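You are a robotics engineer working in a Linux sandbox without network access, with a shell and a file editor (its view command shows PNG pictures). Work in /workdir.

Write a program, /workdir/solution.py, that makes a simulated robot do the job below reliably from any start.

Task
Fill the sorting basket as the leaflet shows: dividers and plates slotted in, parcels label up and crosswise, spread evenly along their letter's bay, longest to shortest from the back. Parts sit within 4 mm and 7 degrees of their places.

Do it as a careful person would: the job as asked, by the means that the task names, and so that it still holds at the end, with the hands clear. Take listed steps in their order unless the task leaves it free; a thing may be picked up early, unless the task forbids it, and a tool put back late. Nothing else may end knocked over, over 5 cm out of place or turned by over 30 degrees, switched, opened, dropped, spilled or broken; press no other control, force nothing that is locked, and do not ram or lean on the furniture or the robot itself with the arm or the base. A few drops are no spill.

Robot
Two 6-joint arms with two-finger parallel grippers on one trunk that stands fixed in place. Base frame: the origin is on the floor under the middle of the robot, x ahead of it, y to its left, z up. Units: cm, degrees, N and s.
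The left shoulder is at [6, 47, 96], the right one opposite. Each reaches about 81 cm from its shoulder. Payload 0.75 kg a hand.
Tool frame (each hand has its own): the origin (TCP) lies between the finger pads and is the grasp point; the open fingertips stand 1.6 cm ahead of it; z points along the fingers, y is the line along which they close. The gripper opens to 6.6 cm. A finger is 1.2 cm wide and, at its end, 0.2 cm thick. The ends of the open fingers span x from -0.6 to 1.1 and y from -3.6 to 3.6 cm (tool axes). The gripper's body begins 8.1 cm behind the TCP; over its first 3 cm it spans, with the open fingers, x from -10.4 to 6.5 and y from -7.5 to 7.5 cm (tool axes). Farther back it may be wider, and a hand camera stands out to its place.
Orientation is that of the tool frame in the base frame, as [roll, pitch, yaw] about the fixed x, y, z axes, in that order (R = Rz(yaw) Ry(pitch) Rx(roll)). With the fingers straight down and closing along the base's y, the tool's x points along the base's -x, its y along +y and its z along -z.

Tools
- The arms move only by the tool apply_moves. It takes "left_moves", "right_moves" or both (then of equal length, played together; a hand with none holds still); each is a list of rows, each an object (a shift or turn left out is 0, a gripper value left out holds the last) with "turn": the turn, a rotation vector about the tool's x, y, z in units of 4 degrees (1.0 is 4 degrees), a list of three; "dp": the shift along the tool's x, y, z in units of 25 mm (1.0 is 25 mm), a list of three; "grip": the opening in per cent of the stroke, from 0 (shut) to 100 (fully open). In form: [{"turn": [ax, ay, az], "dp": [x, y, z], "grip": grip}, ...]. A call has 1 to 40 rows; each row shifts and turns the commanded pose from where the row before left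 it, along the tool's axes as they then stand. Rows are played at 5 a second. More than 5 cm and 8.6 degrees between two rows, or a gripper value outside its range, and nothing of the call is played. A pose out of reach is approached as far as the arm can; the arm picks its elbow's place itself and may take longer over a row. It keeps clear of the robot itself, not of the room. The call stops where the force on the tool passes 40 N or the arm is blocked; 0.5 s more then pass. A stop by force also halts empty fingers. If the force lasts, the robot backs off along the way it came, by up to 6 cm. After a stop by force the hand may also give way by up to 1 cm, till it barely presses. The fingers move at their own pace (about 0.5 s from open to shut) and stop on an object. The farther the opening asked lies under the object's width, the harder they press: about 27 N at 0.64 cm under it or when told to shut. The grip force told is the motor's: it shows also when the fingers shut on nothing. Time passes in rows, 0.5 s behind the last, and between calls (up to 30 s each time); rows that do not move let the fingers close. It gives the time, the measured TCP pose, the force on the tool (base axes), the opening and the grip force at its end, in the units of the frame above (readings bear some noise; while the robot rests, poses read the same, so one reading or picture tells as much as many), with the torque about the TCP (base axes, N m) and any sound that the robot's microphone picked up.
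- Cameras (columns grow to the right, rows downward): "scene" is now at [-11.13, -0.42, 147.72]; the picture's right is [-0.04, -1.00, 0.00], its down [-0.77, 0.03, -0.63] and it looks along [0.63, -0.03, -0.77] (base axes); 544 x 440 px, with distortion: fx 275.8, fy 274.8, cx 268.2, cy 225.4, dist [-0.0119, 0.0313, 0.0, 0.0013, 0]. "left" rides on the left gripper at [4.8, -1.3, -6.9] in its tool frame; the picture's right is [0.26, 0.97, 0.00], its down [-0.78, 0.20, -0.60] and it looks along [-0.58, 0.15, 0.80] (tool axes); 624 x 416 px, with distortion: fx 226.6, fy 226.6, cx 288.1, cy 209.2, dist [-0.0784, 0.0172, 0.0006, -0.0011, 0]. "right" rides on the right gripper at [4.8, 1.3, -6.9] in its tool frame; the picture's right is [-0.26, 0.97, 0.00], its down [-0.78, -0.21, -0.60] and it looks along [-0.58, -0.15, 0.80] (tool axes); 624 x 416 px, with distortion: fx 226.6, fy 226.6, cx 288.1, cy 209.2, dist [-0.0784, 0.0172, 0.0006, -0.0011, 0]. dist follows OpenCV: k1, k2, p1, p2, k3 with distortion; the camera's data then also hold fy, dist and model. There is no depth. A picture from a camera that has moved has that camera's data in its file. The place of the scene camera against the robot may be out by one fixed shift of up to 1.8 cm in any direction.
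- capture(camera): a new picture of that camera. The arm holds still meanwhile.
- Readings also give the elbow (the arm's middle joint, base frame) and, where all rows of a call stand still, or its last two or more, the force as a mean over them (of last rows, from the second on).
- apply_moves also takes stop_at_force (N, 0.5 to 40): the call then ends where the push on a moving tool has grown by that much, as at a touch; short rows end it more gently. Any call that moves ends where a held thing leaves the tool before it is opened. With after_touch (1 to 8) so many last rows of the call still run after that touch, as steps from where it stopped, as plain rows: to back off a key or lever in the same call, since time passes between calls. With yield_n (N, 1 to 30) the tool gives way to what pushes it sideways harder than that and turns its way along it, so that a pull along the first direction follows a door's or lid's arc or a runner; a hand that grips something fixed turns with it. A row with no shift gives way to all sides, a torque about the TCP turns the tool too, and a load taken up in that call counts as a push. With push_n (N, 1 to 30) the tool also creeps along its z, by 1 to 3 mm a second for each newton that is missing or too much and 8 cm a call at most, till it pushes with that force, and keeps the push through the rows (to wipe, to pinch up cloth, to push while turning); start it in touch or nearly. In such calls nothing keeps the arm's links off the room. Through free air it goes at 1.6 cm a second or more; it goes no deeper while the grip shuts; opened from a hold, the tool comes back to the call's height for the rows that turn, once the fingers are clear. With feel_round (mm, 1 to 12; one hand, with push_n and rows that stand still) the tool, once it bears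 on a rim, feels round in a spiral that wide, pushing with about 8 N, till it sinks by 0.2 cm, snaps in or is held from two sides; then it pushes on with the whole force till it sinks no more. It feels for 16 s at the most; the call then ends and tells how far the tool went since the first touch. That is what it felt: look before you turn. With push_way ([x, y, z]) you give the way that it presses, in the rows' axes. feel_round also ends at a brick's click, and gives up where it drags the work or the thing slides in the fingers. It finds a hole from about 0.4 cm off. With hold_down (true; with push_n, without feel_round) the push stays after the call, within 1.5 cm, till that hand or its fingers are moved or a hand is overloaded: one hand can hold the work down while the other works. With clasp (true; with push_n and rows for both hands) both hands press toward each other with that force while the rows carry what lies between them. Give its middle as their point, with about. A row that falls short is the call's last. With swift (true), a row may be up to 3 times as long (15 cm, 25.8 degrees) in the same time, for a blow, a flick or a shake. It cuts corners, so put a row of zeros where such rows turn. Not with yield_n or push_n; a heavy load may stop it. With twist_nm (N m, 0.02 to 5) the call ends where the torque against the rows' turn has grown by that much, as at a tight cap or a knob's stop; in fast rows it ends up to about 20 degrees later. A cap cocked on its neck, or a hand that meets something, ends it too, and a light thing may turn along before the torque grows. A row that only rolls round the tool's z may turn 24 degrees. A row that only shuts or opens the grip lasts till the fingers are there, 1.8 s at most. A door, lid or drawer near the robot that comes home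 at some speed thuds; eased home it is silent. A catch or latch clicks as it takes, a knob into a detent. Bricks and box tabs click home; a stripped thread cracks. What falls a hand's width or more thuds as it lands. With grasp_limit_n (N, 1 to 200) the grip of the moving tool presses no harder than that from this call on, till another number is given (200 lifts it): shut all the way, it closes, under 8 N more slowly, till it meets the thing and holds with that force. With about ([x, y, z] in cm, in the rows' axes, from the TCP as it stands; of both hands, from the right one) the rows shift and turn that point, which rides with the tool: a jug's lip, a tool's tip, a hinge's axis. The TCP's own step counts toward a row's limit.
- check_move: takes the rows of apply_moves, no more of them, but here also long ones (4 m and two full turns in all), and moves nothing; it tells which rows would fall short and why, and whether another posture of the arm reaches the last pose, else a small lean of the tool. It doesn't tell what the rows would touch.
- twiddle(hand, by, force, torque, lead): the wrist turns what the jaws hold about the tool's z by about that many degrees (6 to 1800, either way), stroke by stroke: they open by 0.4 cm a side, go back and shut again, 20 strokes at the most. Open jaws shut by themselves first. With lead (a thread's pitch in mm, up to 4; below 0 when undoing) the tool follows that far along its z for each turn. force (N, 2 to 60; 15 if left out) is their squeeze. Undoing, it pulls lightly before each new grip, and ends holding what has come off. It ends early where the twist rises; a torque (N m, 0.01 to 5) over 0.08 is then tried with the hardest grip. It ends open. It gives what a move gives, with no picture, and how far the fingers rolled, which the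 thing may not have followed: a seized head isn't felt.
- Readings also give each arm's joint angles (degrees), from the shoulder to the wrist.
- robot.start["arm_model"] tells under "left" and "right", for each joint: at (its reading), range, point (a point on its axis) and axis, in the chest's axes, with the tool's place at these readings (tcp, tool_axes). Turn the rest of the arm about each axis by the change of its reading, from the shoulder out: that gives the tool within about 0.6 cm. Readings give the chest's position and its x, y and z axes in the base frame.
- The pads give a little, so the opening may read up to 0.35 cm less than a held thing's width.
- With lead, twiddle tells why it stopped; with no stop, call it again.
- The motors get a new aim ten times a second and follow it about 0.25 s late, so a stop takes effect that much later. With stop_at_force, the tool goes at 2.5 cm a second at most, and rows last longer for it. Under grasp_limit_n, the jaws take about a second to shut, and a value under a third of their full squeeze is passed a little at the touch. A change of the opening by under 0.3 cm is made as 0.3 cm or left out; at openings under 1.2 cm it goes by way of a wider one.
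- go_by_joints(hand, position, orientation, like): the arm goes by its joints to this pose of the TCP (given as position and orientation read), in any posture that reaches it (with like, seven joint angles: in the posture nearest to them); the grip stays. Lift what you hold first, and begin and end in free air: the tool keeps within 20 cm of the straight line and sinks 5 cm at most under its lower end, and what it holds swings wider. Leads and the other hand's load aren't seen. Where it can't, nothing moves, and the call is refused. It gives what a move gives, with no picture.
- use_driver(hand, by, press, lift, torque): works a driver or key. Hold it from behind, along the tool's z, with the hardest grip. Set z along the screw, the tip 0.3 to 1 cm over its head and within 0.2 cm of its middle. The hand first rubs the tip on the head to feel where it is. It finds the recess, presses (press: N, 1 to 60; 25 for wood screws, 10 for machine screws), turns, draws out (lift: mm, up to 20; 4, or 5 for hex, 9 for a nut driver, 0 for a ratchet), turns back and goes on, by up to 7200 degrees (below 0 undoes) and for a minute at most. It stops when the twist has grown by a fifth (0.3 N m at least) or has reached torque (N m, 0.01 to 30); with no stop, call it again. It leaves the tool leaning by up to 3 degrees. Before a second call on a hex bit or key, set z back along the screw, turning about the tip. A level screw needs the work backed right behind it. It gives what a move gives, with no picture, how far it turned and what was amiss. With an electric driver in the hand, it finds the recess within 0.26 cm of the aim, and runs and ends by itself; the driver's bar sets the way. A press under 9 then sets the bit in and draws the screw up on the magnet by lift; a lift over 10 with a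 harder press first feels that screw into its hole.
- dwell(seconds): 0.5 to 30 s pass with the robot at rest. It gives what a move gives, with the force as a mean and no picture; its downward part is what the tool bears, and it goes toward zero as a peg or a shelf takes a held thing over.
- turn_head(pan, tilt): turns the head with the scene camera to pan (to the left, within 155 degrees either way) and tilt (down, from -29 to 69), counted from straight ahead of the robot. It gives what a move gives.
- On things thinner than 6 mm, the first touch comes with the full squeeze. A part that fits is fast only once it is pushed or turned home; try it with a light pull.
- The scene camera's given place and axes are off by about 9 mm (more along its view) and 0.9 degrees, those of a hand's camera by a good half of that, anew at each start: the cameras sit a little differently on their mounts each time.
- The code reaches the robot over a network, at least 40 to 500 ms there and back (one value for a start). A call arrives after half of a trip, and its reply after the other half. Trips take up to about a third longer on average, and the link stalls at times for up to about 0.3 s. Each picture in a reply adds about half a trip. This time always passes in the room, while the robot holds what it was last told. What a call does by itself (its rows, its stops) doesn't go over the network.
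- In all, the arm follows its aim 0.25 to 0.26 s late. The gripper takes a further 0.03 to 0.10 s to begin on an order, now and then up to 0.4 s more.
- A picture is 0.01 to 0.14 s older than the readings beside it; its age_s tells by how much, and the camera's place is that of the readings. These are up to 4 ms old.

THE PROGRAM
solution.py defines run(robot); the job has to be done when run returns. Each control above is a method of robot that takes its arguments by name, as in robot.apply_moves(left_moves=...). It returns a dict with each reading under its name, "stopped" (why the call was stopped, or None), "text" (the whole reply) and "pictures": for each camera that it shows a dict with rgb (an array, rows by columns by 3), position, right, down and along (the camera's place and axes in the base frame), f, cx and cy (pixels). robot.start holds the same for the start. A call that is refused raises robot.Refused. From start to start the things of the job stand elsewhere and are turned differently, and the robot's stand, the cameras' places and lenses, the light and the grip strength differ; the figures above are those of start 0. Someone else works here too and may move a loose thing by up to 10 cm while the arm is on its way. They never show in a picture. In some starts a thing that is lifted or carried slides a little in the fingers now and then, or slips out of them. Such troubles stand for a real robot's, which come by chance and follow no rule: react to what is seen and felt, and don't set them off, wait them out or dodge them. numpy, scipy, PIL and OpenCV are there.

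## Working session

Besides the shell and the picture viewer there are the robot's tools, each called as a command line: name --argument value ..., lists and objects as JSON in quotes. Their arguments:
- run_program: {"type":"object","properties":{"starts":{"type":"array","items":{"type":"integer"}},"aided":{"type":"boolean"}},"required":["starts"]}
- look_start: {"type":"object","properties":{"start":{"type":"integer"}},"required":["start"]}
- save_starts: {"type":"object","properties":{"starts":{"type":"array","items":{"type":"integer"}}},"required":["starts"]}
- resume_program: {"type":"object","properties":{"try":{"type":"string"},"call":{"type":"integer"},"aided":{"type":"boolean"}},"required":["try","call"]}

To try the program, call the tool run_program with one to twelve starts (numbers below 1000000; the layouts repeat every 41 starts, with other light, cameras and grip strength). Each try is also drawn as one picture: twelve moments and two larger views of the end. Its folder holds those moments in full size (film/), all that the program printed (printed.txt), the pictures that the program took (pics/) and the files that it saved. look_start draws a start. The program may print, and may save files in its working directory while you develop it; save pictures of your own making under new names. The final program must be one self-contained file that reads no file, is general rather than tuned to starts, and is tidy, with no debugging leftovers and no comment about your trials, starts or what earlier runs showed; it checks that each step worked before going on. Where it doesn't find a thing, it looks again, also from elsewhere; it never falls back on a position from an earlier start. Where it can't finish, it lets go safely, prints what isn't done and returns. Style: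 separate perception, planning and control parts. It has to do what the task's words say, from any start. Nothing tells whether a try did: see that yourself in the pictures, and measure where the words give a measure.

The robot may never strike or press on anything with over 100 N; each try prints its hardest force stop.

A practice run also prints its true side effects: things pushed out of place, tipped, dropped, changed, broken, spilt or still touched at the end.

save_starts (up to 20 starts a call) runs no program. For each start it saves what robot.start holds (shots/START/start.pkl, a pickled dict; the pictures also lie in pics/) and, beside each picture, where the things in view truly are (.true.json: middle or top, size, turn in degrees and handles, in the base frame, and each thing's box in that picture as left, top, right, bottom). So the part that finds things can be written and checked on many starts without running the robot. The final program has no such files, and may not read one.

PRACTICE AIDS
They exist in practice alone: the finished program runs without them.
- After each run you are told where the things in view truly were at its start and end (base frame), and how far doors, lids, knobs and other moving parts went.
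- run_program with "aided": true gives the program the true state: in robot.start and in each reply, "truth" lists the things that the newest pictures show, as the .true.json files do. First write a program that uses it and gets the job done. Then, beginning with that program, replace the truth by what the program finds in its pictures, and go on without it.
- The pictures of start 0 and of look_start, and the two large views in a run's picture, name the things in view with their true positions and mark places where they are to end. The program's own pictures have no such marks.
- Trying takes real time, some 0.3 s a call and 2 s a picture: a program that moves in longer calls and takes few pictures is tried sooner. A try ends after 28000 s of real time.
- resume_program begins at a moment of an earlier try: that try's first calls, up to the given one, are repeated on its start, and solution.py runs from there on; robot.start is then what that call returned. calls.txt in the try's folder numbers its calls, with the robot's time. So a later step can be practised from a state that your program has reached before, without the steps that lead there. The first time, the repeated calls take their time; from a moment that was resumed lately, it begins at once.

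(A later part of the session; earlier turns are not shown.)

```bash
cd /workdir && cat src/44_parts.py src/54_basket_plans.py
```

```text
# ======================================================================================================================
# Perception: finding parts by their labels and by their shapes
# ======================================================================================================================

ON_LEVEL = (0.6, 0.6, 0.03, 0.3, 0.3, 10.0)  # the doubt about a part that rests on a known level
IN_A_SLOT = (0.2, 0.2, 0.03, 0.3, 0.3, 1.0)
AT_A_SLANT = (0.6, 0.6, 0.15, 10.0, 10.0, 10.0)
LABEL_MATCH = 0.86  # the least score of a label that is recognised


@dataclass(eq=False)
class Zone:
    """Views of what lies round a centre."""
    views: list
    centre: np.ndarray
    radius: float

    def has(self, pose, margin=0.0):
        return np.linalg.norm(pose[:2, 3] - self.centre[:2]) < self.radius + margin


def sheet(half, cell):
    """The points of a level picture that is centred on the origin."""
    x, y = np.meshgrid(*[np.arange(-round(size / cell), round(size / cell) + 1) * cell for size in half])
    return np.dstack([x, y, np.zeros_like(x)])


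def scan(picture, cell, template, yaws, noise, most):
    """Where a turned template best correlates with a level picture, as scores with poses in the picture's frame."""
    middle, found = (np.array(picture.shape[::-1]) - 1) / 2, []
    kernel = (template - template.mean()) / template.std() / template.size
    for yaw in yaws:
        turned = cv2.warpAffine(picture, cv2.getRotationMatrix2D(tuple(middle), float(yaw), 1), picture.shape[::-1])
        spread = cv2.blur(turned ** 2, template.shape[::-1]) - cv2.blur(turned, template.shape[::-1]) ** 2
        scores = cv2.filter2D(turned, -1, kernel) / np.sqrt(spread.clip(0) + noise ** 2)
        peaks = np.argwhere((scores == cv2.dilate(scores, np.ones((7, 7)))) & (scores > 0.25))
        peaks = peaks[(abs(peaks[:, ::-1] - middle) <= middle - np.array(template.shape[::-1]) // 2).all(axis=1)]
        for peak in peaks[np.argsort(-scores[tuple(peaks.T)])[:most]]:
            found.append((scores[tuple(peak)], yaw, (peak[::-1] - middle) * cell))
    best = []
    for score, yaw, place in sorted(found, key=lambda item: -item[0]):
        pose = turn("z", yaw) @ shift(*place)
        if all(np.linalg.norm((pose - kept)[:3, 3]) > 2.0 for _, kept in best):
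            best.append((score, pose))
            if len(best) == most:
                break
    return best


@functools.cache
def label_pattern(parcel, blur, cell):
    """Points on the top of a parcel in and round its label, and how bright they look through a blur."""
    half, fine = label_half(parcel), 0.02
    on_paper = apply(turn("z", -parcel.label_skew), sheet(half + 1.5, fine))
    canvas = (abs(on_paper[..., :2]) <= half).all(axis=-1).astype(np.float32)
    middle, scale = (np.array(canvas.shape[::-1]) - 1) / 2, parcel.letter_height / fine
    strokes = [np.round(np.array(stroke) * scale + middle).astype(np.int32) for stroke in LETTERS[parcel.letter]]
    cv2.polylines(canvas, strokes, False, 0, round(0.11 * scale))
    points = sheet(half + [0.55, 0.2], cell)
    values = sample(cv2.GaussianBlur(canvas, (0, 0), blur / fine), points[..., :2] / fine + middle)
    return points + [0, 0, parcel.size[2] / 2], values


@functools.lru_cache(maxsize=200)
def paleness(view, sigma):
    """Brightness in which paper stands out from all that is coloured."""
    return cv2.GaussianBlur(np.sqrt(view.rgb.min(axis=-1).astype(np.float32)), (0, 0), sigma)


def pixel_size(view, pose):
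    return np.linalg.norm(pose[:3, 3] - view.pose[:3, 3]) / view.focal[0]


def spot_labels(view, parcel, pose, radius, yaws, most=1):
    """Scores and poses of the parcel, shifted and turned in the plane of its label, at which its label seems to be."""
    cell = 0.18
    points, values = label_pattern(parcel, 0.16, cell)
    pixels = view.project(apply(pose, sheet([radius + 3.6] * 2, cell) + [0, 0, parcel.size[2] / 2]))
    picture = sample(paleness(view, round(max(0.12 / pixel_size(view, pose), 0.5), 1)), pixels)
    return [(score, pose @ at) for score, at in scan(picture, cell, values, yaws, 0.3, most)]


def detail(pictures, seen, sigma=5.0):
    """What is left of a stack of pictures without shade and gloss, at the pixels that are seen."""
    def nearby(values):
        return ndimage.gaussian_filter(values * seen, (0, sigma, sigma), mode="constant", truncate=2.5)

    share = nearby(np.ones_like(pictures[:1])) + 1e-6
    fine = pictures - nearby(pictures) / share
    energy = nearby(fine ** 2) / share
    fine = (fine / np.sqrt(energy + 0.3 * energy[:, seen].mean(axis=1)[:, None, None] + 1e-6))[:, seen]
    return (fine - fine.mean(axis=1, keepdims=True)) / (fine.std(axis=1, keepdims=True) + 1e-6)


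def fit_label(view, parcel, pose, doubt, frame=np.eye(4)):
    """Moves a parcel until its label matches the view."""
    size, fit = pixel_size(view, pose), Fit(pose, 0.0, 0.0)

    def misfit(poses, blur):
        points, values = label_pattern(parcel, round(float(np.hypot(blur, size)), 2), 0.1)
        pixels = view.project(apply(poses[:, None], points))
        seen = sample(view.free, pixels[0]) > 0.99
        fit.score, fit.seen = 0.0, seen.mean()
        if fit.seen < 0.4:
            return np.zeros((len(poses), 0)), np.zeros(0)
        found, values = detail(sample(paleness(view, round(blur / size, 1)), pixels), seen), detail(values[None], seen)
        fit.score = np.mean(found[0] * values[0])
        return (found - values) / 0.6, np.full(seen.sum(), 0.1)

    fit.pose = refine(misfit, pose, doubt, frame, (0.2, 0.2, 0.14, 0.14, 0.1, 0.1, 0.1))[0]
    return fit


@functools.lru_cache(maxsize=30)
def tints(view):
    """How green, how warm and how bright each pixel is. The first two do not change with shade."""
    red, green, blue = cv2.split(np.log(smoothed(view, 1.2) + 4))
    return np.dstack([green - (red + blue) / 2, red - blue, (red + green + blue) / 3])


def board_tint(views, world):
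    """The tint of the bare board beside the basket."""
    x, y = grid(np.arange(-16, 17), np.r_[-42:-23, 24:43])
    values = []
    for view in views:
        pixels = view.project(apply(world.board, np.column_stack([x, y, np.zeros(len(x))])))
        columns, rows = np.round(pixels[sample(view.free, pixels) > 0.99]).astype(int).T
        values.append(tints(view)[rows, columns])
    values = np.vstack(values)
    tint = np.median(values, axis=0)
    for _ in range(3):
        tint = np.median(values[(abs(values - tint) < [0.025, 0.06, 1.0]).all(axis=1)], axis=0)
    return tint


def ramp(values, zero, one):
    return np.clip((values - zero) / (one - zero), 0, 1)


def likeness(view, part):
    """About 1 where a pixel has the part's colour, and 0 elsewhere."""
    green, warm, bright = cv2.split(tints(view) - view.board_tint)
    if part.kind == "plate":
        colour = {"A": ramp(warm, -0.13, -0.37), "B": ramp(green - 0.4 * warm.clip(0), 0.06, 0.22),
                  "C": ramp(warm, 0.6, 0.95) * ramp(green, 0.0, 0.15)}[part.letter]
        return cv2.morphologyEx(colour, cv2.MORPH_CLOSE, np.ones((7, 7)))
    grey = ramp(warm, 0.36, 0.2) * ramp(warm, -0.35, -0.2) * ramp(green, -0.22, -0.12)
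    not_board = ramp(green - 0.15 * warm.clip(0) + 0.02 * bright.clip(-0.8, 0), -0.006, -0.034)
    return grey * (np.maximum(not_board, ramp(bright, 0.3, 0.55)) if part.kind == "divider" else not_board)


def spot_shapes(zone, part, lie, world, most):
    """Poses in a zone at which something of the part's colour has its footprint, for one way in which it may lie."""
    cell, extent, middle = 0.3, abs(lie[:3, :3]) @ part.size, shift(*zone.centre[:2])
    places = apply(middle, sheet([zone.radius + extent[:2].max() / 2 + 1] * 2, cell))
    places[..., 2] = world.ground(places)
    levels = places + np.multiply.outer([0.35 * extent[2], extent[2] - 0.1], [[[0, 0, 1]]])
    filled, looks = 0.0, 0.05
    for view in zone.views:
        pixels = view.project(levels)
        nearness = 25 / np.linalg.norm(places - view.pose[:3, 3], axis=-1)
        weight = sample(view.free, pixels).min(axis=0) * nearness ** 4
        filled, looks = filled + weight * sample(likeness(view, part), pixels).min(axis=0), looks + weight
    footprint = (abs(sheet(extent[:2] / 2 + 1.2, cell)[..., :2]) < extent[:2] / 2 + 0.05).all(axis=-1)
    picture, template = (cv2.GaussianBlur(np.float32(each), (0, 0), 1.0)
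                         for each in (filled / looks * world.on_table(places), footprint))
    spots = scan(picture, cell, template, np.arange(0, 180, min(12, 60 / extent[0])), 0.06, most)
    poses = [middle @ pose for score, pose in spots if score > 0.45]
    return [shift(z=world.ground(pose[:3, 3]) + extent[2] / 2) @ pose @ lie for pose in poses]


def fit_shape(views, part, pose, relief, doubt=ON_LEVEL):
    """Moves a part at rest until its outline matches the views in which most of it shows."""
    foot = pose[2, 3] - abs(pose[2, :3]) @ part.size / 2
    slotted = part.kind != "parcel" and abs(pose[2, 2]) > 0.7
    level = foot + (2.1 if slotted else 0.7)
    outline = apply(pose, box_edges(-part.size / 2, part.size / 2, 1.0))
    shows = [sample(view.free, view.project(outline)).mean() / pixel_size(view, pose) for view in views]
    views = [views[k].down_to(level, relief) for k in np.argsort(shows)[::-1][:3] if shows[k] >= 0.5 * max(shows)]
    return fit_outline(views, [likeness(view, part) for view in views], shape_of(part), pose, doubt,
                       reaches=(0.9, 0.6, 0.45, 0.45, 0.45), count=120 if part.kind == "divider" else 60,
                       lowest=level if slotted else 0.0)


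def fit_level_label(view, parcel, pose, doubt=ON_LEVEL, loose=AT_A_SLANT, frame=np.eye(4)):
    """Fits a label within the doubt, unless the looser doubt lets it tilt and so explains it clearly better."""
    level = fit_label(view, parcel, pose, doubt, frame)
    if not 0.35 < level.score < 0.93:
        return level
    tilted = fit_label(view, parcel, level.pose, loose, frame)
    return tilted if tilted.score > level.score + 0.035 else level


def find_labelled(zone, parcels, world):
    """The poses of those parcels whose labels show in a zone. Level ones are picked out first."""
    spots, found = [], {}
    for parcel, view in itertools.product(parcels, zone.views):
        level = shift(*zone.centre[:2], BOARD_TOP + parcel.size[2] / 2)
        for score, pose in spot_labels(view, parcel, level, zone.radius, range(0, 360, 15), most=3):
            ray = pose[:3, 3] - view.pose[:3, 3]
            pose = shift(*(ray / ray[2] * (world.ground(pose[:3, 3]) - BOARD_TOP))) @ pose
            if score > 0.68 and world.on_table(pose[:3, 3]) and world.is_free(pose[:3, 3], without=parcels):
                spots += [(parcel, view, each) for each in pose @ FLIPS[:2]]

    def is_open(parcel, view, pose):
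        labels = [view.project(apply(at, [(0, 0, each.size[2] / 2)]))[0] for each, at in [(parcel, pose), *found.items()]]
        return parcel not in found and all(np.hypot(*(labels[0] - taken)) * pixel_size(view, pose) > 2.0
                                           for taken in labels[1:])

    for doubt, least in ((ON_LEVEL, LABEL_MATCH + 0.03), (AT_A_SLANT, LABEL_MATCH)):
        fits = [(parcel, view, fit_label(view, parcel, pose, doubt)) for parcel, view, pose in spots
                if is_open(parcel, view, pose)]
        options = [(fit.score - 0.1 * (1 - fit.seen) - 0.3 * pixel_size(view, fit.pose), parcel, view, fit.pose)
                   for parcel, view, fit in fits if fit.score > least and fit.seen > 0.6]
        for _, parcel, view, pose in sorted(options, key=lambda option: -option[0]):
            if is_open(parcel, view, pose):
                found[parcel] = pose
    return found


def shape_options(zone, parts, world):
    """Where in a zone these parts may lie, judged by their outlines: each as a merit, a part and a pose."""
    relief, options = Relief(world), []
    bare = Zone([view.down_to(BASKET_FLOOR + 0.6, relief) for view in zone.views], zone.centre, zone.radius)
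    for part in parts:
        is_parcel = part.kind == "parcel"
        lies = [turn("x", 180), turn("x", 90), turn("y", 90)] if is_parcel else [np.eye(4), turn("x", 90)]
        for rank, lie in enumerate(lies):
            for pose in spot_shapes(bare, part, lie, world, most=3):
                fit = fit_shape(zone.views, part, pose, relief)
                if fit.score > (0.4 if is_parcel else 0.5) and fit.seen > 0.4 and world.is_free(fit.pose[:3, 3]):
                    options.append((fit.score + 0.2 * fit.seen - 0.1 * min(rank, 1), part, fit.pose))
    return options


def find_parts(zones, parts, world):
    """Enters those of the parts that show in the zones in the world: by their labels, then by their outlines."""
    for zone in zones:
        nearby = [parcel for parcel in PARCELS if (zone.has(world.poses[parcel], 5.0) if parcel in world.poses
                                                   else parcel in parts)]
        world.poses.update(find_labelled(zone, nearby, world))
    for kind in (PLATES, DIVIDERS, PARCELS):
        options = {}
        while missing := [part for part in kind if part in parts and part not in world.poses]:
            options.update({zone: shape_options(zone, missing, world) for zone in zones if zone not in options})
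            ranked = [(*option, zone) for zone in zones for option in options[zone] if option[1] in missing]
            if not ranked:
                break
            _, part, pose, zone = max(ranked, key=lambda option: option[0])
            world.poses[part] = pose if part.kind == "parcel" else turned_like(pose, world.target(part))
            del options[zone]


def refit_resting(view, part, world):
    """The pose of a part that lies about where it is expected, or None if the view does not show it there."""
    pose = world.poses[part]
    if part.kind != "parcel" or pose[2, 2] < 0.7:
        fit = fit_shape([view], part, pose, Relief(world, without=part), IN_A_SLOT if pose[2, 2] > 0.7 else ON_LEVEL)
        return fit.pose if fit.score > 0.4 and fit.seen > 0.15 else None
    view = view.down_to(pose[2, 3] + part.size[2] / 2, Relief(world, without=part))
    for start in [pose] + [spot for _, spot in spot_labels(view, part, pose, 1.5, range(-20, 21, 10))]:
        fit = fit_level_label(view, part, start)
        if fit.score > LABEL_MATCH and fit.seen > 0.55:
            return fit.pose
    return None


def refit_held_plate(view, plate, pose, tool, opening, lowest):
    """The pose of a plate that the other hand holds, or None. It swings about the line between the fingers."""
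    view, pad = view.past_fingers(tool, opening, margin=2), tool @ shift(*PAD)
    wobble = 3.0 if opening > 1 else 1.0  # a plate that is held by its edges may also stand askew
    evidence, shape = likeness(view, plate), apply(inverse(pad) @ pose, shape_of(plate))
    fits = [fit_outline([view], [evidence], shape, pad @ turn("y", swing), (0.2, 0.2, 0.2, wobble, 6.0, wobble),
                        (0.7, 0.5, 0.4, 0.3, 0.3, 0.3), tool, count=80, lowest=lowest) for swing in (0, 12, -12)]
    best = max(fits, key=lambda fit: fit.score - 0.05 * difference(fit.pose, pad)[0]
               - 0.005 * difference(fit.pose, pad)[1])
    return best.pose @ inverse(pad) @ pose if best.score > 0.7 and best.seen > 0.3 else None


def refit_held_parcel(view, part, pose, tool):
    """The pose of a held parcel that may have slid in the fingers, or None if the view does not tell."""
    doubt, loose = (0.5, 0.25, 0.5, 0.3, 0.3, 1.0), (0.5, 0.25, 0.5, 1.0, 10.0, 1.0)
    if np.allclose(view.tool, tool):
        view = view.unmasked()
    facing, best = [each for each in pose @ FLIPS if faces(each, view)], Fit(None, LABEL_MATCH, 1.0)
    for sunk in (None, 0.0, 0.8, 1.6):
        starts = facing if sunk is None else [
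            spot for each in facing
            for _, spot in spot_labels(view, part, each @ shift(z=-sunk), 1.5, range(-20, 21, 10))]
        for fit in (fit_level_label(view, part, start, doubt, loose, tool) for start in starts):
            fit.score += 0.005 * fit.pose[:3, 0] @ pose[:3, 0]
            if fit.seen > 0.55 and fit.score > best.score:
                best = fit
        if best.score > LABEL_MATCH + 0.04:
            break
    return best.pose


def faces(pose, view):
    """Whether the top of a part is turned toward a camera."""
    return pose[:3, 2] @ unit((view.pose - pose)[:3, 3]) > 0.35
# ======================================================================================================================
# Planning: sliding the basket within reach, and feeling for a slot
# ======================================================================================================================

RIM_BACK = 6.0  # how far from the rim a hand waits
# How far the basket may come toward the robot, over the board's edge, and still stand firm while a part is put in.
FARTHEST_SLIDE = {"divider": 15.0, "plate": 17.0, "parcel": 15.0}


def can_slide(world, goal):
    """Whether the basket gets to the goal without meeting anything on the board."""
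    points = np.vstack([apply(pose, box_edges(-half, half, 1.0)) for pose, half in world.boxes() + world.stands
                        if not world.in_basket(pose)])
    local = apply(inverse(blend(world.basket, goal)), points)
    return not (abs(local[..., :2]) < FLOOR_HALF + 1.0 + 0.2 * (local[..., 2:]).clip(0)).all(axis=-1).any()


def working_places(world, kind="parcel"):
    """Places to which the basket may be slid to bring it within reach, the usual one first."""
    x, y = world.home[:2, 3]
    usual = np.array([np.clip(40 - x, -13, 0), np.clip(-3 - y, -2, 2)])
    shifts = np.column_stack(grid(np.clip(usual[0] + [0, -2, -4, 5], -FARTHEST_SLIDE[kind], 0), range(-4, 5, 2)))
    shifts = np.vstack([usual, np.unique(shifts, axis=0)])
    return [place for place in world.home @ shift(*shifts.T) if can_slide(world, place)]


def best_working_place(world, part):
    """The basket's place at which a part is most easily brought into it, with the cost of that."""
    best = np.inf, world.basket
    for place in working_places(world, part.kind):
        trial = world.with_basket(place)
        planner, pose = Planner(trial, part, trial.target(part)), trial.poses[part]
        cost = 0.0 if planner.drag_from(pose) else planner.from_rest(pose)[1]
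        best = min(best, (cost + 0.3 * difference(place, world.basket)[0], place), key=lambda option: option[0])
    return best


def rim_grip(hand, start, goal):
    """A hand's pose in the basket frame for pinching its own half of the front rim at both poses of the basket."""
    y, lean, roll = grid((13.0, 10.0), range(-40, 41, 10), (90, -90))
    grips = shift(RIM_PINCH[0], SIDE[hand] * y, RIM_PINCH[1]) @ turn("x", 180 + lean) @ turn("z", roll) @ shift(*-PAD)
    tools = blend(start, goal, 4.0)[:, None] @ grips
    tools = np.concatenate([[start @ grips @ shift(z=-RIM_BACK), start @ grips], tools, tools[-1:] @ shift(z=-RIM_BACK)])
    costs = joint_cost(solve_joints(hand, np.swapaxes(tools, 0, 1))) + 0.03 * abs(lean) - 0.2 * y
    costs[(apply(grips, BODY_POINTS[hand])[..., 1] * SIDE[hand]).min(axis=1) < 1.8] = np.inf
    if not np.isfinite(costs.min()):
        raise Trouble(f"the basket's rim is out of the {hand} hand's reach")
    return grips[np.argmin(costs)]


def carried_along(pose, before, after):
    """A level pose as two hands that hold it have moved it, given their tools before and after."""
    old, new = (apply(np.array(tools), [PAD])[:, 0] @ [1, 1j, 0] for tools in (before, after))
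    spin = np.angle((new[1] - new[0]) / (old[1] - old[0]))
    offset = new.mean() - old.mean() * np.exp(1j * spin)
    return flat_pose(offset.real, offset.imag, 0, np.degrees(spin)) @ pose


class SlotSearch:
    """Where a slot may truly lie, given the places at which the foot of a part did not go in. All in the slot's frame."""

    CATCH, SCATTER = 0.13, 0.17

    def __init__(self, part):
        self.foot = shift(z=-part.size[2] / 2)
        self.ends = np.array([(-0.45, 0, 0), (0.45, 0, 0)]) * part.size
        across, more = grid(*[np.arange(-0.6, 0.61, 0.05)] * 2)
        if part.kind == "plate":
            self.offsets = shift(more, across)
        else:
            self.offsets = flat_pose(0, across, 0, np.degrees(more / self.ends[1, 0]))
        self.along_counts = part.kind == "plate"
        self.chances = (1 + (across ** 2 + more ** 2) / 0.3 ** 2) ** -2.5

    def _nearness(self, offset, width):
        gaps = (apply(self.offsets, self.ends) - apply(offset, self.ends)[..., None, :, :]) * [self.along_counts, 1, 0]
        return np.exp(-0.5 * (gaps ** 2).sum(axis=-1).max(axis=-1) / width ** 2)

    def failed_at(self, foot):
        self.chances *= 1 - 0.85 * self._nearness(foot, self.CATCH)

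    def best_guess(self):
        """The likeliest pose of the slot."""
        return self.offsets[np.argmax(self._nearness(self.offsets, self.SCATTER) @ self.chances)]
```

```bash
cd /workdir && cat src/60_arm.py dev/hooks.py dev/mk.sh dev/lib.py
```

```text
# ======================================================================================================================
# Control: one arm
# ======================================================================================================================

class Slack:
    """Learns how far each joint rests from its command: it sags under weight and trails by its friction."""

    # For each joint: a constant part, a part for each kg cm of weight, the trail, and the trail for each kg cm.
    TYPICAL = np.array([(0, 0, 0.12, 0), (0, 0.0095, 0.1, 0.006), (0, 0.009, 0.4, 0), (0, 0.04, 0.2, 0),
                        (0, 0.03, 0.2, 0), (0, 0, 0.2, 0)])
    SPREAD = np.array([(0.05, 0, 0.1, 0), (0.2, 0.002, 0.2, 0.002), (0.2, 0.004, 0.2, 0.002), (0.1, 0.02, 0.1, 0.01),
                       (0.15, 0.02, 0.1, 0.01), (0.05, 0, 0.1, 0)])
    SCATTER = np.array([0.13, 0.2, 0.3, 0.2, 0.22, 0.22])

    def __init__(self, hand):
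        self.hand = hand
        self.weights = self.TYPICAL.copy()
        self.doubt = np.array([np.diag(row ** 2) for row in self.SPREAD])

    def _terms(self, joints, direction):
        moment = gravity_moments(self.hand, joints)
        return np.stack([np.ones_like(moment), moment, -direction + 0 * moment, -direction * abs(moment)], axis=-1)

    def predict(self, joints, direction=0.0):
        """Reading minus command, for joints that move in these directions; 0 stands for a joint that stays."""
        return (self._terms(joints, direction) * self.weights).sum(axis=-1)

    def learn(self, joints, direction, seen):
        for joint, terms in enumerate(self._terms(joints, direction)):
            if direction[joint]:
                self.doubt[joint, 0, 0] += 0.02 ** 2
                spread = self.doubt[joint] @ terms
                gain = spread / (terms @ spread + self.SCATTER[joint] ** 2)
                self.weights[joint] += gain * np.clip(seen[joint] - terms @ self.weights[joint], -0.8, 0.8)
                self.doubt[joint] -= np.outer(gain, spread)


def play(robot, commands, **options):
    """Plays joint commands as rows, given for one arm or for both."""
    rows = {arm.hand + "_moves": arm.rows(mine) for arm, mine in commands.items()}
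    count = max(map(len, rows.values()))
    rows = {name: mine + [{"dp": [0, 0, 0]}] * (count - len(mine)) for name, mine in rows.items()}
    for first in range(0, count, 40):
        reply = robot.apply_moves(**{name: mine[first:first + 40] for name, mine in rows.items()}, **options)
        for arm, mine in commands.items():
            arm.read(reply)
            arm.command = arm.at_ease if reply["stopped"] else mine[-1]
        if reply["stopped"]:
            raise Trouble(f"a move was stopped: {reply['stopped']}")


class Arm:
    """Moves one arm to true tool poses, making up for its errors, sag and friction."""

    def __init__(self, robot, hand, calibration):
        self.robot, self.hand, self.calibration = robot, hand, calibration
        self.slack = Slack(hand)
        self.reading = self.opening = None
        self.read(robot.start)
        self.command = self.at_ease

    def read(self, reply):
        self.reading = solve_joints(self.hand, read_tool(reply, self.hand), np.inf)
        self.opening = reply[self.hand + "_width"]

    @property
    def at_ease(self):
        """The command under which the arm stays where it is and presses on nothing."""
        return self.reading - self.slack.predict(self.reading)

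    @property
    def model(self):
        return self.calibration.models[self.hand]

    @property
    def joints(self):
        return self.model.joints(self.reading)

    @property
    def tool(self):
        return self.model.tool(self.reading)

    def rows(self, commands):
        poses = tool_pose(self.hand, np.vstack([self.command, commands]))
        stops = [poses[0], *np.concatenate([blend(a, b, 4.9, 8.5) for a, b in zip(poses, poses[1:])])]
        steps = [to_vector(inverse(a) @ b) for a, b in zip(stops, stops[1:])]
        return [{"dp": (step[:3] / 2.5).tolist(), "turn": (step[3:] / 4).tolist()} for step in steps]

    def commands_under_load(self, motions):
        """Commands that take the tool along with these motions of the room, keeping the lead that a load needs."""
        path = solve_joints(self.hand, motions @ self.tool)
        if np.isnan(path).any():
            raise Trouble(f"the {self.hand} arm cannot reach there")
        return self.command + self.model.reading(path) - self.reading

    def relax(self):
        play(self.robot, {self: [self.at_ease]})

    def follow(self, path, speed=4.0, free=True, **options):
        """Runs along a path of true joint angles at up to this many cm a row. In free air it learns its slack."""
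        start = self.reading
        path = np.vstack([start, self.model.reading(np.atleast_2d(path))])
        reach = np.r_[0, np.cumsum(np.linalg.norm(np.diff(path, axis=0) * JOINT_LEVER, axis=1) + 1e-9)]
        easing = [speed / 2] if reach[-1] > speed else []
        steps = easing + [speed] * int(np.ceil(max(reach[-1] / speed - 1, 0))) + easing + [speed / 4]
        stations = np.cumsum(steps) / sum(steps) * reach[-1]
        aims = np.column_stack([np.interp(stations, reach, column) for column in path.T])
        direction, reached, directions = np.zeros(6), start, []
        for aim in aims:
            moves = (abs(aim - reached) > 0.1) | ((aim - reached) * direction > 0)
            direction, reached = np.where(moves, np.sign(aim - reached), direction), np.where(moves, aim, reached)
            directions.append(direction)
        play(self.robot, {self: aims - self.slack.predict(aims, np.array(directions))}, **options)
        if free:
            if not alike(*tool_pose(self.hand, np.array([self.reading, aims[-1]])), 1.3, 6.0):
                self.relax()
                raise Trouble(f"something is in the way of the {self.hand} arm")
            last_stretch = aims[-1] - np.vstack([start, aims])[-4:][0]
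            self.slack.learn(self.reading, direction * (last_stretch * direction > 0.7), self.reading - self.command)

    def through(self, poses, speed=2.0, **options):
        """Moves the tool through those of the poses that it can reach."""
        path = solve_joints(self.hand, np.asarray(poses))
        path = path[~np.isnan(path).any(axis=1)]
        if not len(path):
            raise Trouble(f"the {self.hand} arm cannot reach there")
        self.follow(path, speed, **options)

    def line(self, goal, speed=2.0, **options):
        self.through(blend(self.tool, goal), speed, **options)

    def draw_up(self, height):
        """Raises the tool in steps so short that it cannot pull hard. Tells whether it got that high."""
        start = self.tool
        while (risen := (self.tool - start)[2, 3]) < height:
            self.line(shift(z=risen + 1.3) @ start, 0.9, free=False)
            if (self.tool - start)[2, 3] < risen + 0.4:
                self.relax()
                return False
        return True

    def settle(self, goal, tolerance, point=(0, 0, 0), tries=8, free=True):
        """Corrects the pose until a point of the tool is within the tolerances (x, y, z and the turns about them).

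        Every command lands with some scatter, so only the joints that are worth it are moved.
        """
        def error(reading):
            tool = self.model.tool(reading)
            place = apply(goal, [point])[0] - apply(tool, [point])[0]
            return np.r_[place, to_vector(goal @ inverse(tool))[3:]] / tolerance

        choices = [np.array(choice, bool) for choice in itertools.product((0, 1), repeat=6)][1:]
        for _ in range(tries):
            wrong = error(self.reading)
            if max(np.hypot(*wrong[:2]), *abs(wrong[2:])) < 1:
                return
            effect = np.column_stack([(wrong - error(self.reading + 0.1 * axis)) / 0.1 for axis in np.eye(6)])
            scatter = ((effect * Slack.SCATTER) ** 2).sum(axis=0)
            steps = np.zeros((len(choices), 6))
            for step, choice in zip(steps, choices):
                part = effect[:, choice]
                step[choice] = np.linalg.solve(part.T @ part + 0.1 * np.eye(choice.sum()), part.T @ wrong)
            step = steps[np.argmin(((steps @ effect.T - wrong) ** 2).sum(axis=1) + 0.5 * (steps != 0) @ scatter)]
            before, direction = self.reading, np.sign(step)
            play(self.robot, {self: [before + step - self.slack.predict(before, direction)]})
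            if free:
                self.slack.learn(self.reading, direction, self.reading - self.command)

    def grip(self, opening, limit=200.0):
        """Opens or shuts the fingers, pressing with no more than the limit."""
        row = {"grip": float(np.clip(100 * opening / FULL_OPENING, 0, 100))}
        self.read(self.robot.apply_moves(**{self.hand + "_moves": [row]}, grasp_limit_n=limit))



# ---- dev: logging hooks
_run=run
def hook(cls,name,before=None,after=None):
    f=getattr(cls,name)
    def g(self,*a,**k):
        if before: before(self,*a,**k)
        r=f(self,*a,**k)
        if after: after(self,r,*a,**k)
        return r
    setattr(cls,name,g)
def run(robot):
    S=Spy(robot);J=Job(S);S.rig=rig=J.rig;S.G=None;S.eyes=J.eyes
    def tag(t): S.tag=t
    def stamp(): return 't=%.0f real %.0f call %d v%d'%(S.t,time.time()-T0,S.calls,S.n)
    def rel(p): w=rig.world;return to_vector(inverse(w.target(p))@w.poses[p])[[0,1,2,5]] if p in w.poses else None
    def terr(p,pose):
        if S.G is None or not S.truth: return ''
        return truth_error(S,p,pose)
    def found(s,r):
        if 'sorting basket' in S.truth: S.b0=S.truth['sorting basket']['centre'][:2];S.G=gauge(rig.world.home,S.b0)
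        LOG('home',rig.world.home[:2,3],yaw_of(rig.world.home),stamp())
    if 'sorting basket' in S.truth: S.b0=S.truth['sorting basket']['centre'][:2]
    hook(Eyes,'find_basket',lambda s:tag('cal'),found)
    def surveyed(s,r):
        w=rig.world;LOG('survey',stamp(),'missing',[p.name for p in s.missing()])
        if S.G is not None:
            for p,q in w.poses.items():
                t=truth_for(S,p,q)
                if t and np.linalg.norm((S.G@true_pose(t)-q)[:3,3])>.35: LOG('   ',p.name,truth_error(S,p,q,False))
    hook(Eyes,'survey',lambda s:tag('survey'),surveyed)
    hook(Eyes,'search',lambda s,p,n:(tag('search '+p.name),LOG('  SEARCH',p.name,n,stamp())),lambda s,r,p,n:LOG('  SEARCHED',r and to_vector(rig.world.poses[p]),r and terr(p,rig.world.poses[p]),stamp()))
    def c0(s,p,h): tag('confirm '+p.name);S.old=rig.world.poses[p]
    hook(Eyes,'confirm',c0,lambda s,r,p,h:LOG('  v%d confirm'%(S.n-1),*(('moved %.2f %.0f'%difference(S.old,rig.world.poses[p]),terr(p,rig.world.poses[p])) if p in rig.world.poses else ('GONE',))))
    def g0(s,h,looker=None): tag(('offer ' if looker not in (None,h) else 'grip ')+rig.held[h].part.name);S.old=rig.held[h].grip
    hook(Eyes,'check_grip',g0,lambda s,r,h,looker=None:LOG('  v%d %s'%(S.n-1,'offer' if looker not in (None,h) else 'grip'),'unseen' if S.old is rig.held[h].grip else 'moved %.2f %.0f'%difference(inverse(S.old),inverse(rig.held[h].grip)),terr(rig.held[h].part,rig.arms[h].tool@inverse(rig.held[h].grip))))
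    def m0(s,p,v=None): tag('result '+p.name);S.n0=S.n
    hook(Eyes,'measure',m0,lambda s,r,p,v=None:LOG('  v%d RESULT'%(S.n-1),p.name,'+%d'%(S.n-S.n0),rel(p),terr(p,rig.world.poses[p]) if p in rig.world.poses else ''))
    def t0(s,v=None,**k): S.oldb=rig.world.basket
    def t1(s,r,v,**k):
        d=to_vector(inverse(S.oldb)@rig.world.basket)[[0,1,5]]
        if not r or abs(d[:2]).max()>.15 or S.tag=='slide': LOG('    basket',d if r else 'unseen', rig.world.basket[:2,3]-rig.world.home[:2,3],'%.2f'%yaw_of(inverse(rig.world.home)@rig.world.basket))
    hook(Eyes,'track_basket',t0,t1)
    def t2(s,r): LOG('    both',to_vector(inverse(S.oldb)@rig.world.basket)[[0,1,5]],'at',to_vector(inverse(rig.world.home)@rig.world.basket)[[0,1,5]],'lead',[((tool_pose(h,a.command)-tool_pose(h,a.at_ease))[:3,3]).round(1).tolist() for h,a in rig.arms.items()],[round(a.opening,2) for a in rig.arms.values()])
    hook(Eyes,'track_basket_by_both',t0,t2)
    hook(Handler,'drag',lambda s,p,r:LOG(' drag',describe(r)))
    hook(Eyes,'relocate_basket',lambda s:(tag('relocate'),LOG('  RELOCATE',stamp())))
    hook(Handler,'pick',lambda s,p,r:LOG(' pick',describe(r)))
    hook(Handler,'put',lambda s,r:LOG(' put',describe(r)))
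    hook(Handler,'hand_over',lambda s,g,r:LOG(' pass',describe(r)))
    hook(Handler,'_shut_on',None,lambda s,r,h,held:r or LOG('  MISS',held.width,rig.arms[h].opening))
    hook(Handler,'slide_basket',lambda s,g,t:(tag('slide'),LOG('slide to',g[:2,3]-rig.world.home[:2,3],stamp())))
    hook(SlotSearch,'failed_at',lambda s,f:LOG('  peck failed',to_vector(inverse(s.foot)@f)))
    def ins(s,r,h,looker,seat): LOG('  seated' if r else '  NOT SEATED',to_vector(inverse(seat)@rig.arms[h].tool@inverse(rig.held[h].final_grip)),looker)
    hook(Handler,'_is_seated',None,ins)
    hook(Eyes,'watch',None,lambda s,r,h:r or LOG('  NO WATCH'))
    hook(Job,'bring',lambda s,p:LOG(p.name,stamp()))
    hook(Job,'review',lambda s:LOG('review',stamp()))
    def bo(s): LOG('  TROUBLE',stamp(),traceback.format_exc()[-400:] if 'Trouble' not in traceback.format_exc()[-300:] else '')
    hook(Handler,'back_off',bo)
    def attempt(self,action,*a,_f=Job.attempt):
        def wrapped(*a):
            try: action(*a)
            except Exception as e:
                LOG('  EXC',repr(e)[:300] if isinstance(e,(Trouble,NoWay)) else traceback.format_exc()[-900:]);raise
        return _f(self,wrapped,*a)
    Job.attempt=attempt
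    try: experiment(J,S)
    except Exception: LOG(traceback.format_exc()[-2500:])
    LOG('end',stamp(),'drags',sum(J.drags.values()));tag('end');J.eyes.overview()
#!/bin/bash
cd /workdir; cat src/*.py dev/harness.py dev/aid.py dev/hooks.py dev/$1.py > solution.py; python3 -m py_compile solution.py
import glob,pickle,sys,time
sys.path.insert(0,'/workdir');sys.path.insert(0,'/workdir/dev')
exec(compile(''.join(open(f).read() for f in sorted(glob.glob('/workdir/src/*.py'))),'/workdir/tmp/all.py','exec'))
open('/workdir/tmp/all.py','w').write(''.join(open(f).read() for f in sorted(glob.glob('/workdir/src/*.py'))))
np.set_printoptions(precision=2,suppress=True,linewidth=220)
from mont import mont
from truth import truth
def load(f): return pickle.load(open(f,'rb'))
exec(open('/workdir/dev/aid.py').read())
def views_of(d,tag=None):
    out=[]
    for f in sorted(glob.glob(d+'/v*.pkl')):
        r=load(f);r['n']=int(f[-7:-4])
        if tag is None or r['tag'].startswith(tag): out.append(r)
    return out
def cal_of(r):
    C=Calibration.__new__(Calibration);C.sightings=[];C.baskets=[];C.fingers={}
    C.models={h:ArmModel(h,r['told_mount'][h],e if e.ndim==2 else np.array([e[:6],0*e[:6],0*e[:6],e[6:]])) for h,e in r['errors'].items()}
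    return C
def view_of(r,C=None):
    if r['cam']=='scene': return View(r['pic'])
    return (C or cal_of(r)).correct(View(r['pic'],r['cam'],r['opening'][r['cam']]))
def recal(d):
    """new-style calibration for an old run"""
    A=views_of(d);V=[r for r in A if r['tag']=='cal' and r['cam']!='scene'];last=A[len(V)+1];C=cal_of(last);C.new_basket_place(last['home'])
    for r in V:
        s=sight_floor(view_of(r,C),last['home'],1.5)
        if s and s.lead>4: C.sightings.append((s,0))
    B=C._fit()
    for h in 2*HANDS: B=C.add_fingers(h)
    return C,B
def crop_overlay(v,shapes,centre,half=70,z=4,gain=1.4,lines=()):
    c=np.round(v.project(np.array([centre],float))[0]).astype(int)
    M=np.array([[z,0,(half-c[0])*z],[0,z,(half-c[1])*z]],float)
    im=cv2.warpAffine(v.rgb[...,::-1].copy(),M,(2*half*z,2*half*z),flags=cv2.INTER_CUBIC);im=(255*(im/255.)**(1/gain)).astype(np.uint8)
    for pts,col in shapes:
        p=v.project(outline_samples(v,pts,120)[0])@M[:,:2].T+M[:,2];cv2.polylines(im,[np.round(p).astype(np.int32)],True,col,1,cv2.LINE_AA)
    for pts,col in lines:
        for p in v.project(pts)@M[:,:2].T+M[:,2]: cv2.circle(im,tuple(np.round(p).astype(int)),1,col,-1)
    return im
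PART={p.name:p for p in PARTS}
def held_of(r):
    for h in HANDS:
        if r['held'][h]: n,g,w=r['held'][h];return h,PART[n],r['tools'][h]@inverse(g)
def state(r):
    """view and world as they were at a saved picture"""
    v=view_of(r);w=World(r['home']);w.basket=r['basket'];w.poses={PART[n]:q for n,q in r['poses'].items()};w.stands=r['stands']
    if r['cam']!='scene': v.board_tint=r['tints'].get(r['cam'])
    return v,w
def rec(d,n): return load('/workdir/runs/%s/v%03d.pkl'%(d,n))
def overlay(v,w,gain=1.3,extra=()):
    im=(255*(v.rgb[...,::-1]/255.)**(1/gain)).astype(np.uint8).copy()
    for p,q in list(w.poses.items())+list(extra):
        if (apply(inverse(v.pose),apply(q,shape_of(p)))[:,2]>1).all():
            cv2.polylines(im,[np.round(v.project(outline_samples(v,apply(q,shape_of(p)),120)[0])).astype(np.int32)],True,(0,255,255),1,cv2.LINE_AA)
    return im
def tile(ims,cols,out='/workdir/tmp/m.png',scale=1):
    h=max(i.shape[0] for i in ims);w=max(i.shape[1] for i in ims)
    ims=[np.pad(i,((0,h-i.shape[0]),(0,w-i.shape[1]),(0,0))) for i in ims]+[np.zeros((h,w,3),np.uint8)]*(-len(ims)%cols)
    cv2.imwrite(out,cv2.resize(np.vstack([np.hstack(ims[i:i+cols]) for i in range(0,len(ims),cols)]),None,fx=scale,fy=scale,interpolation=cv2.INTER_AREA))
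```

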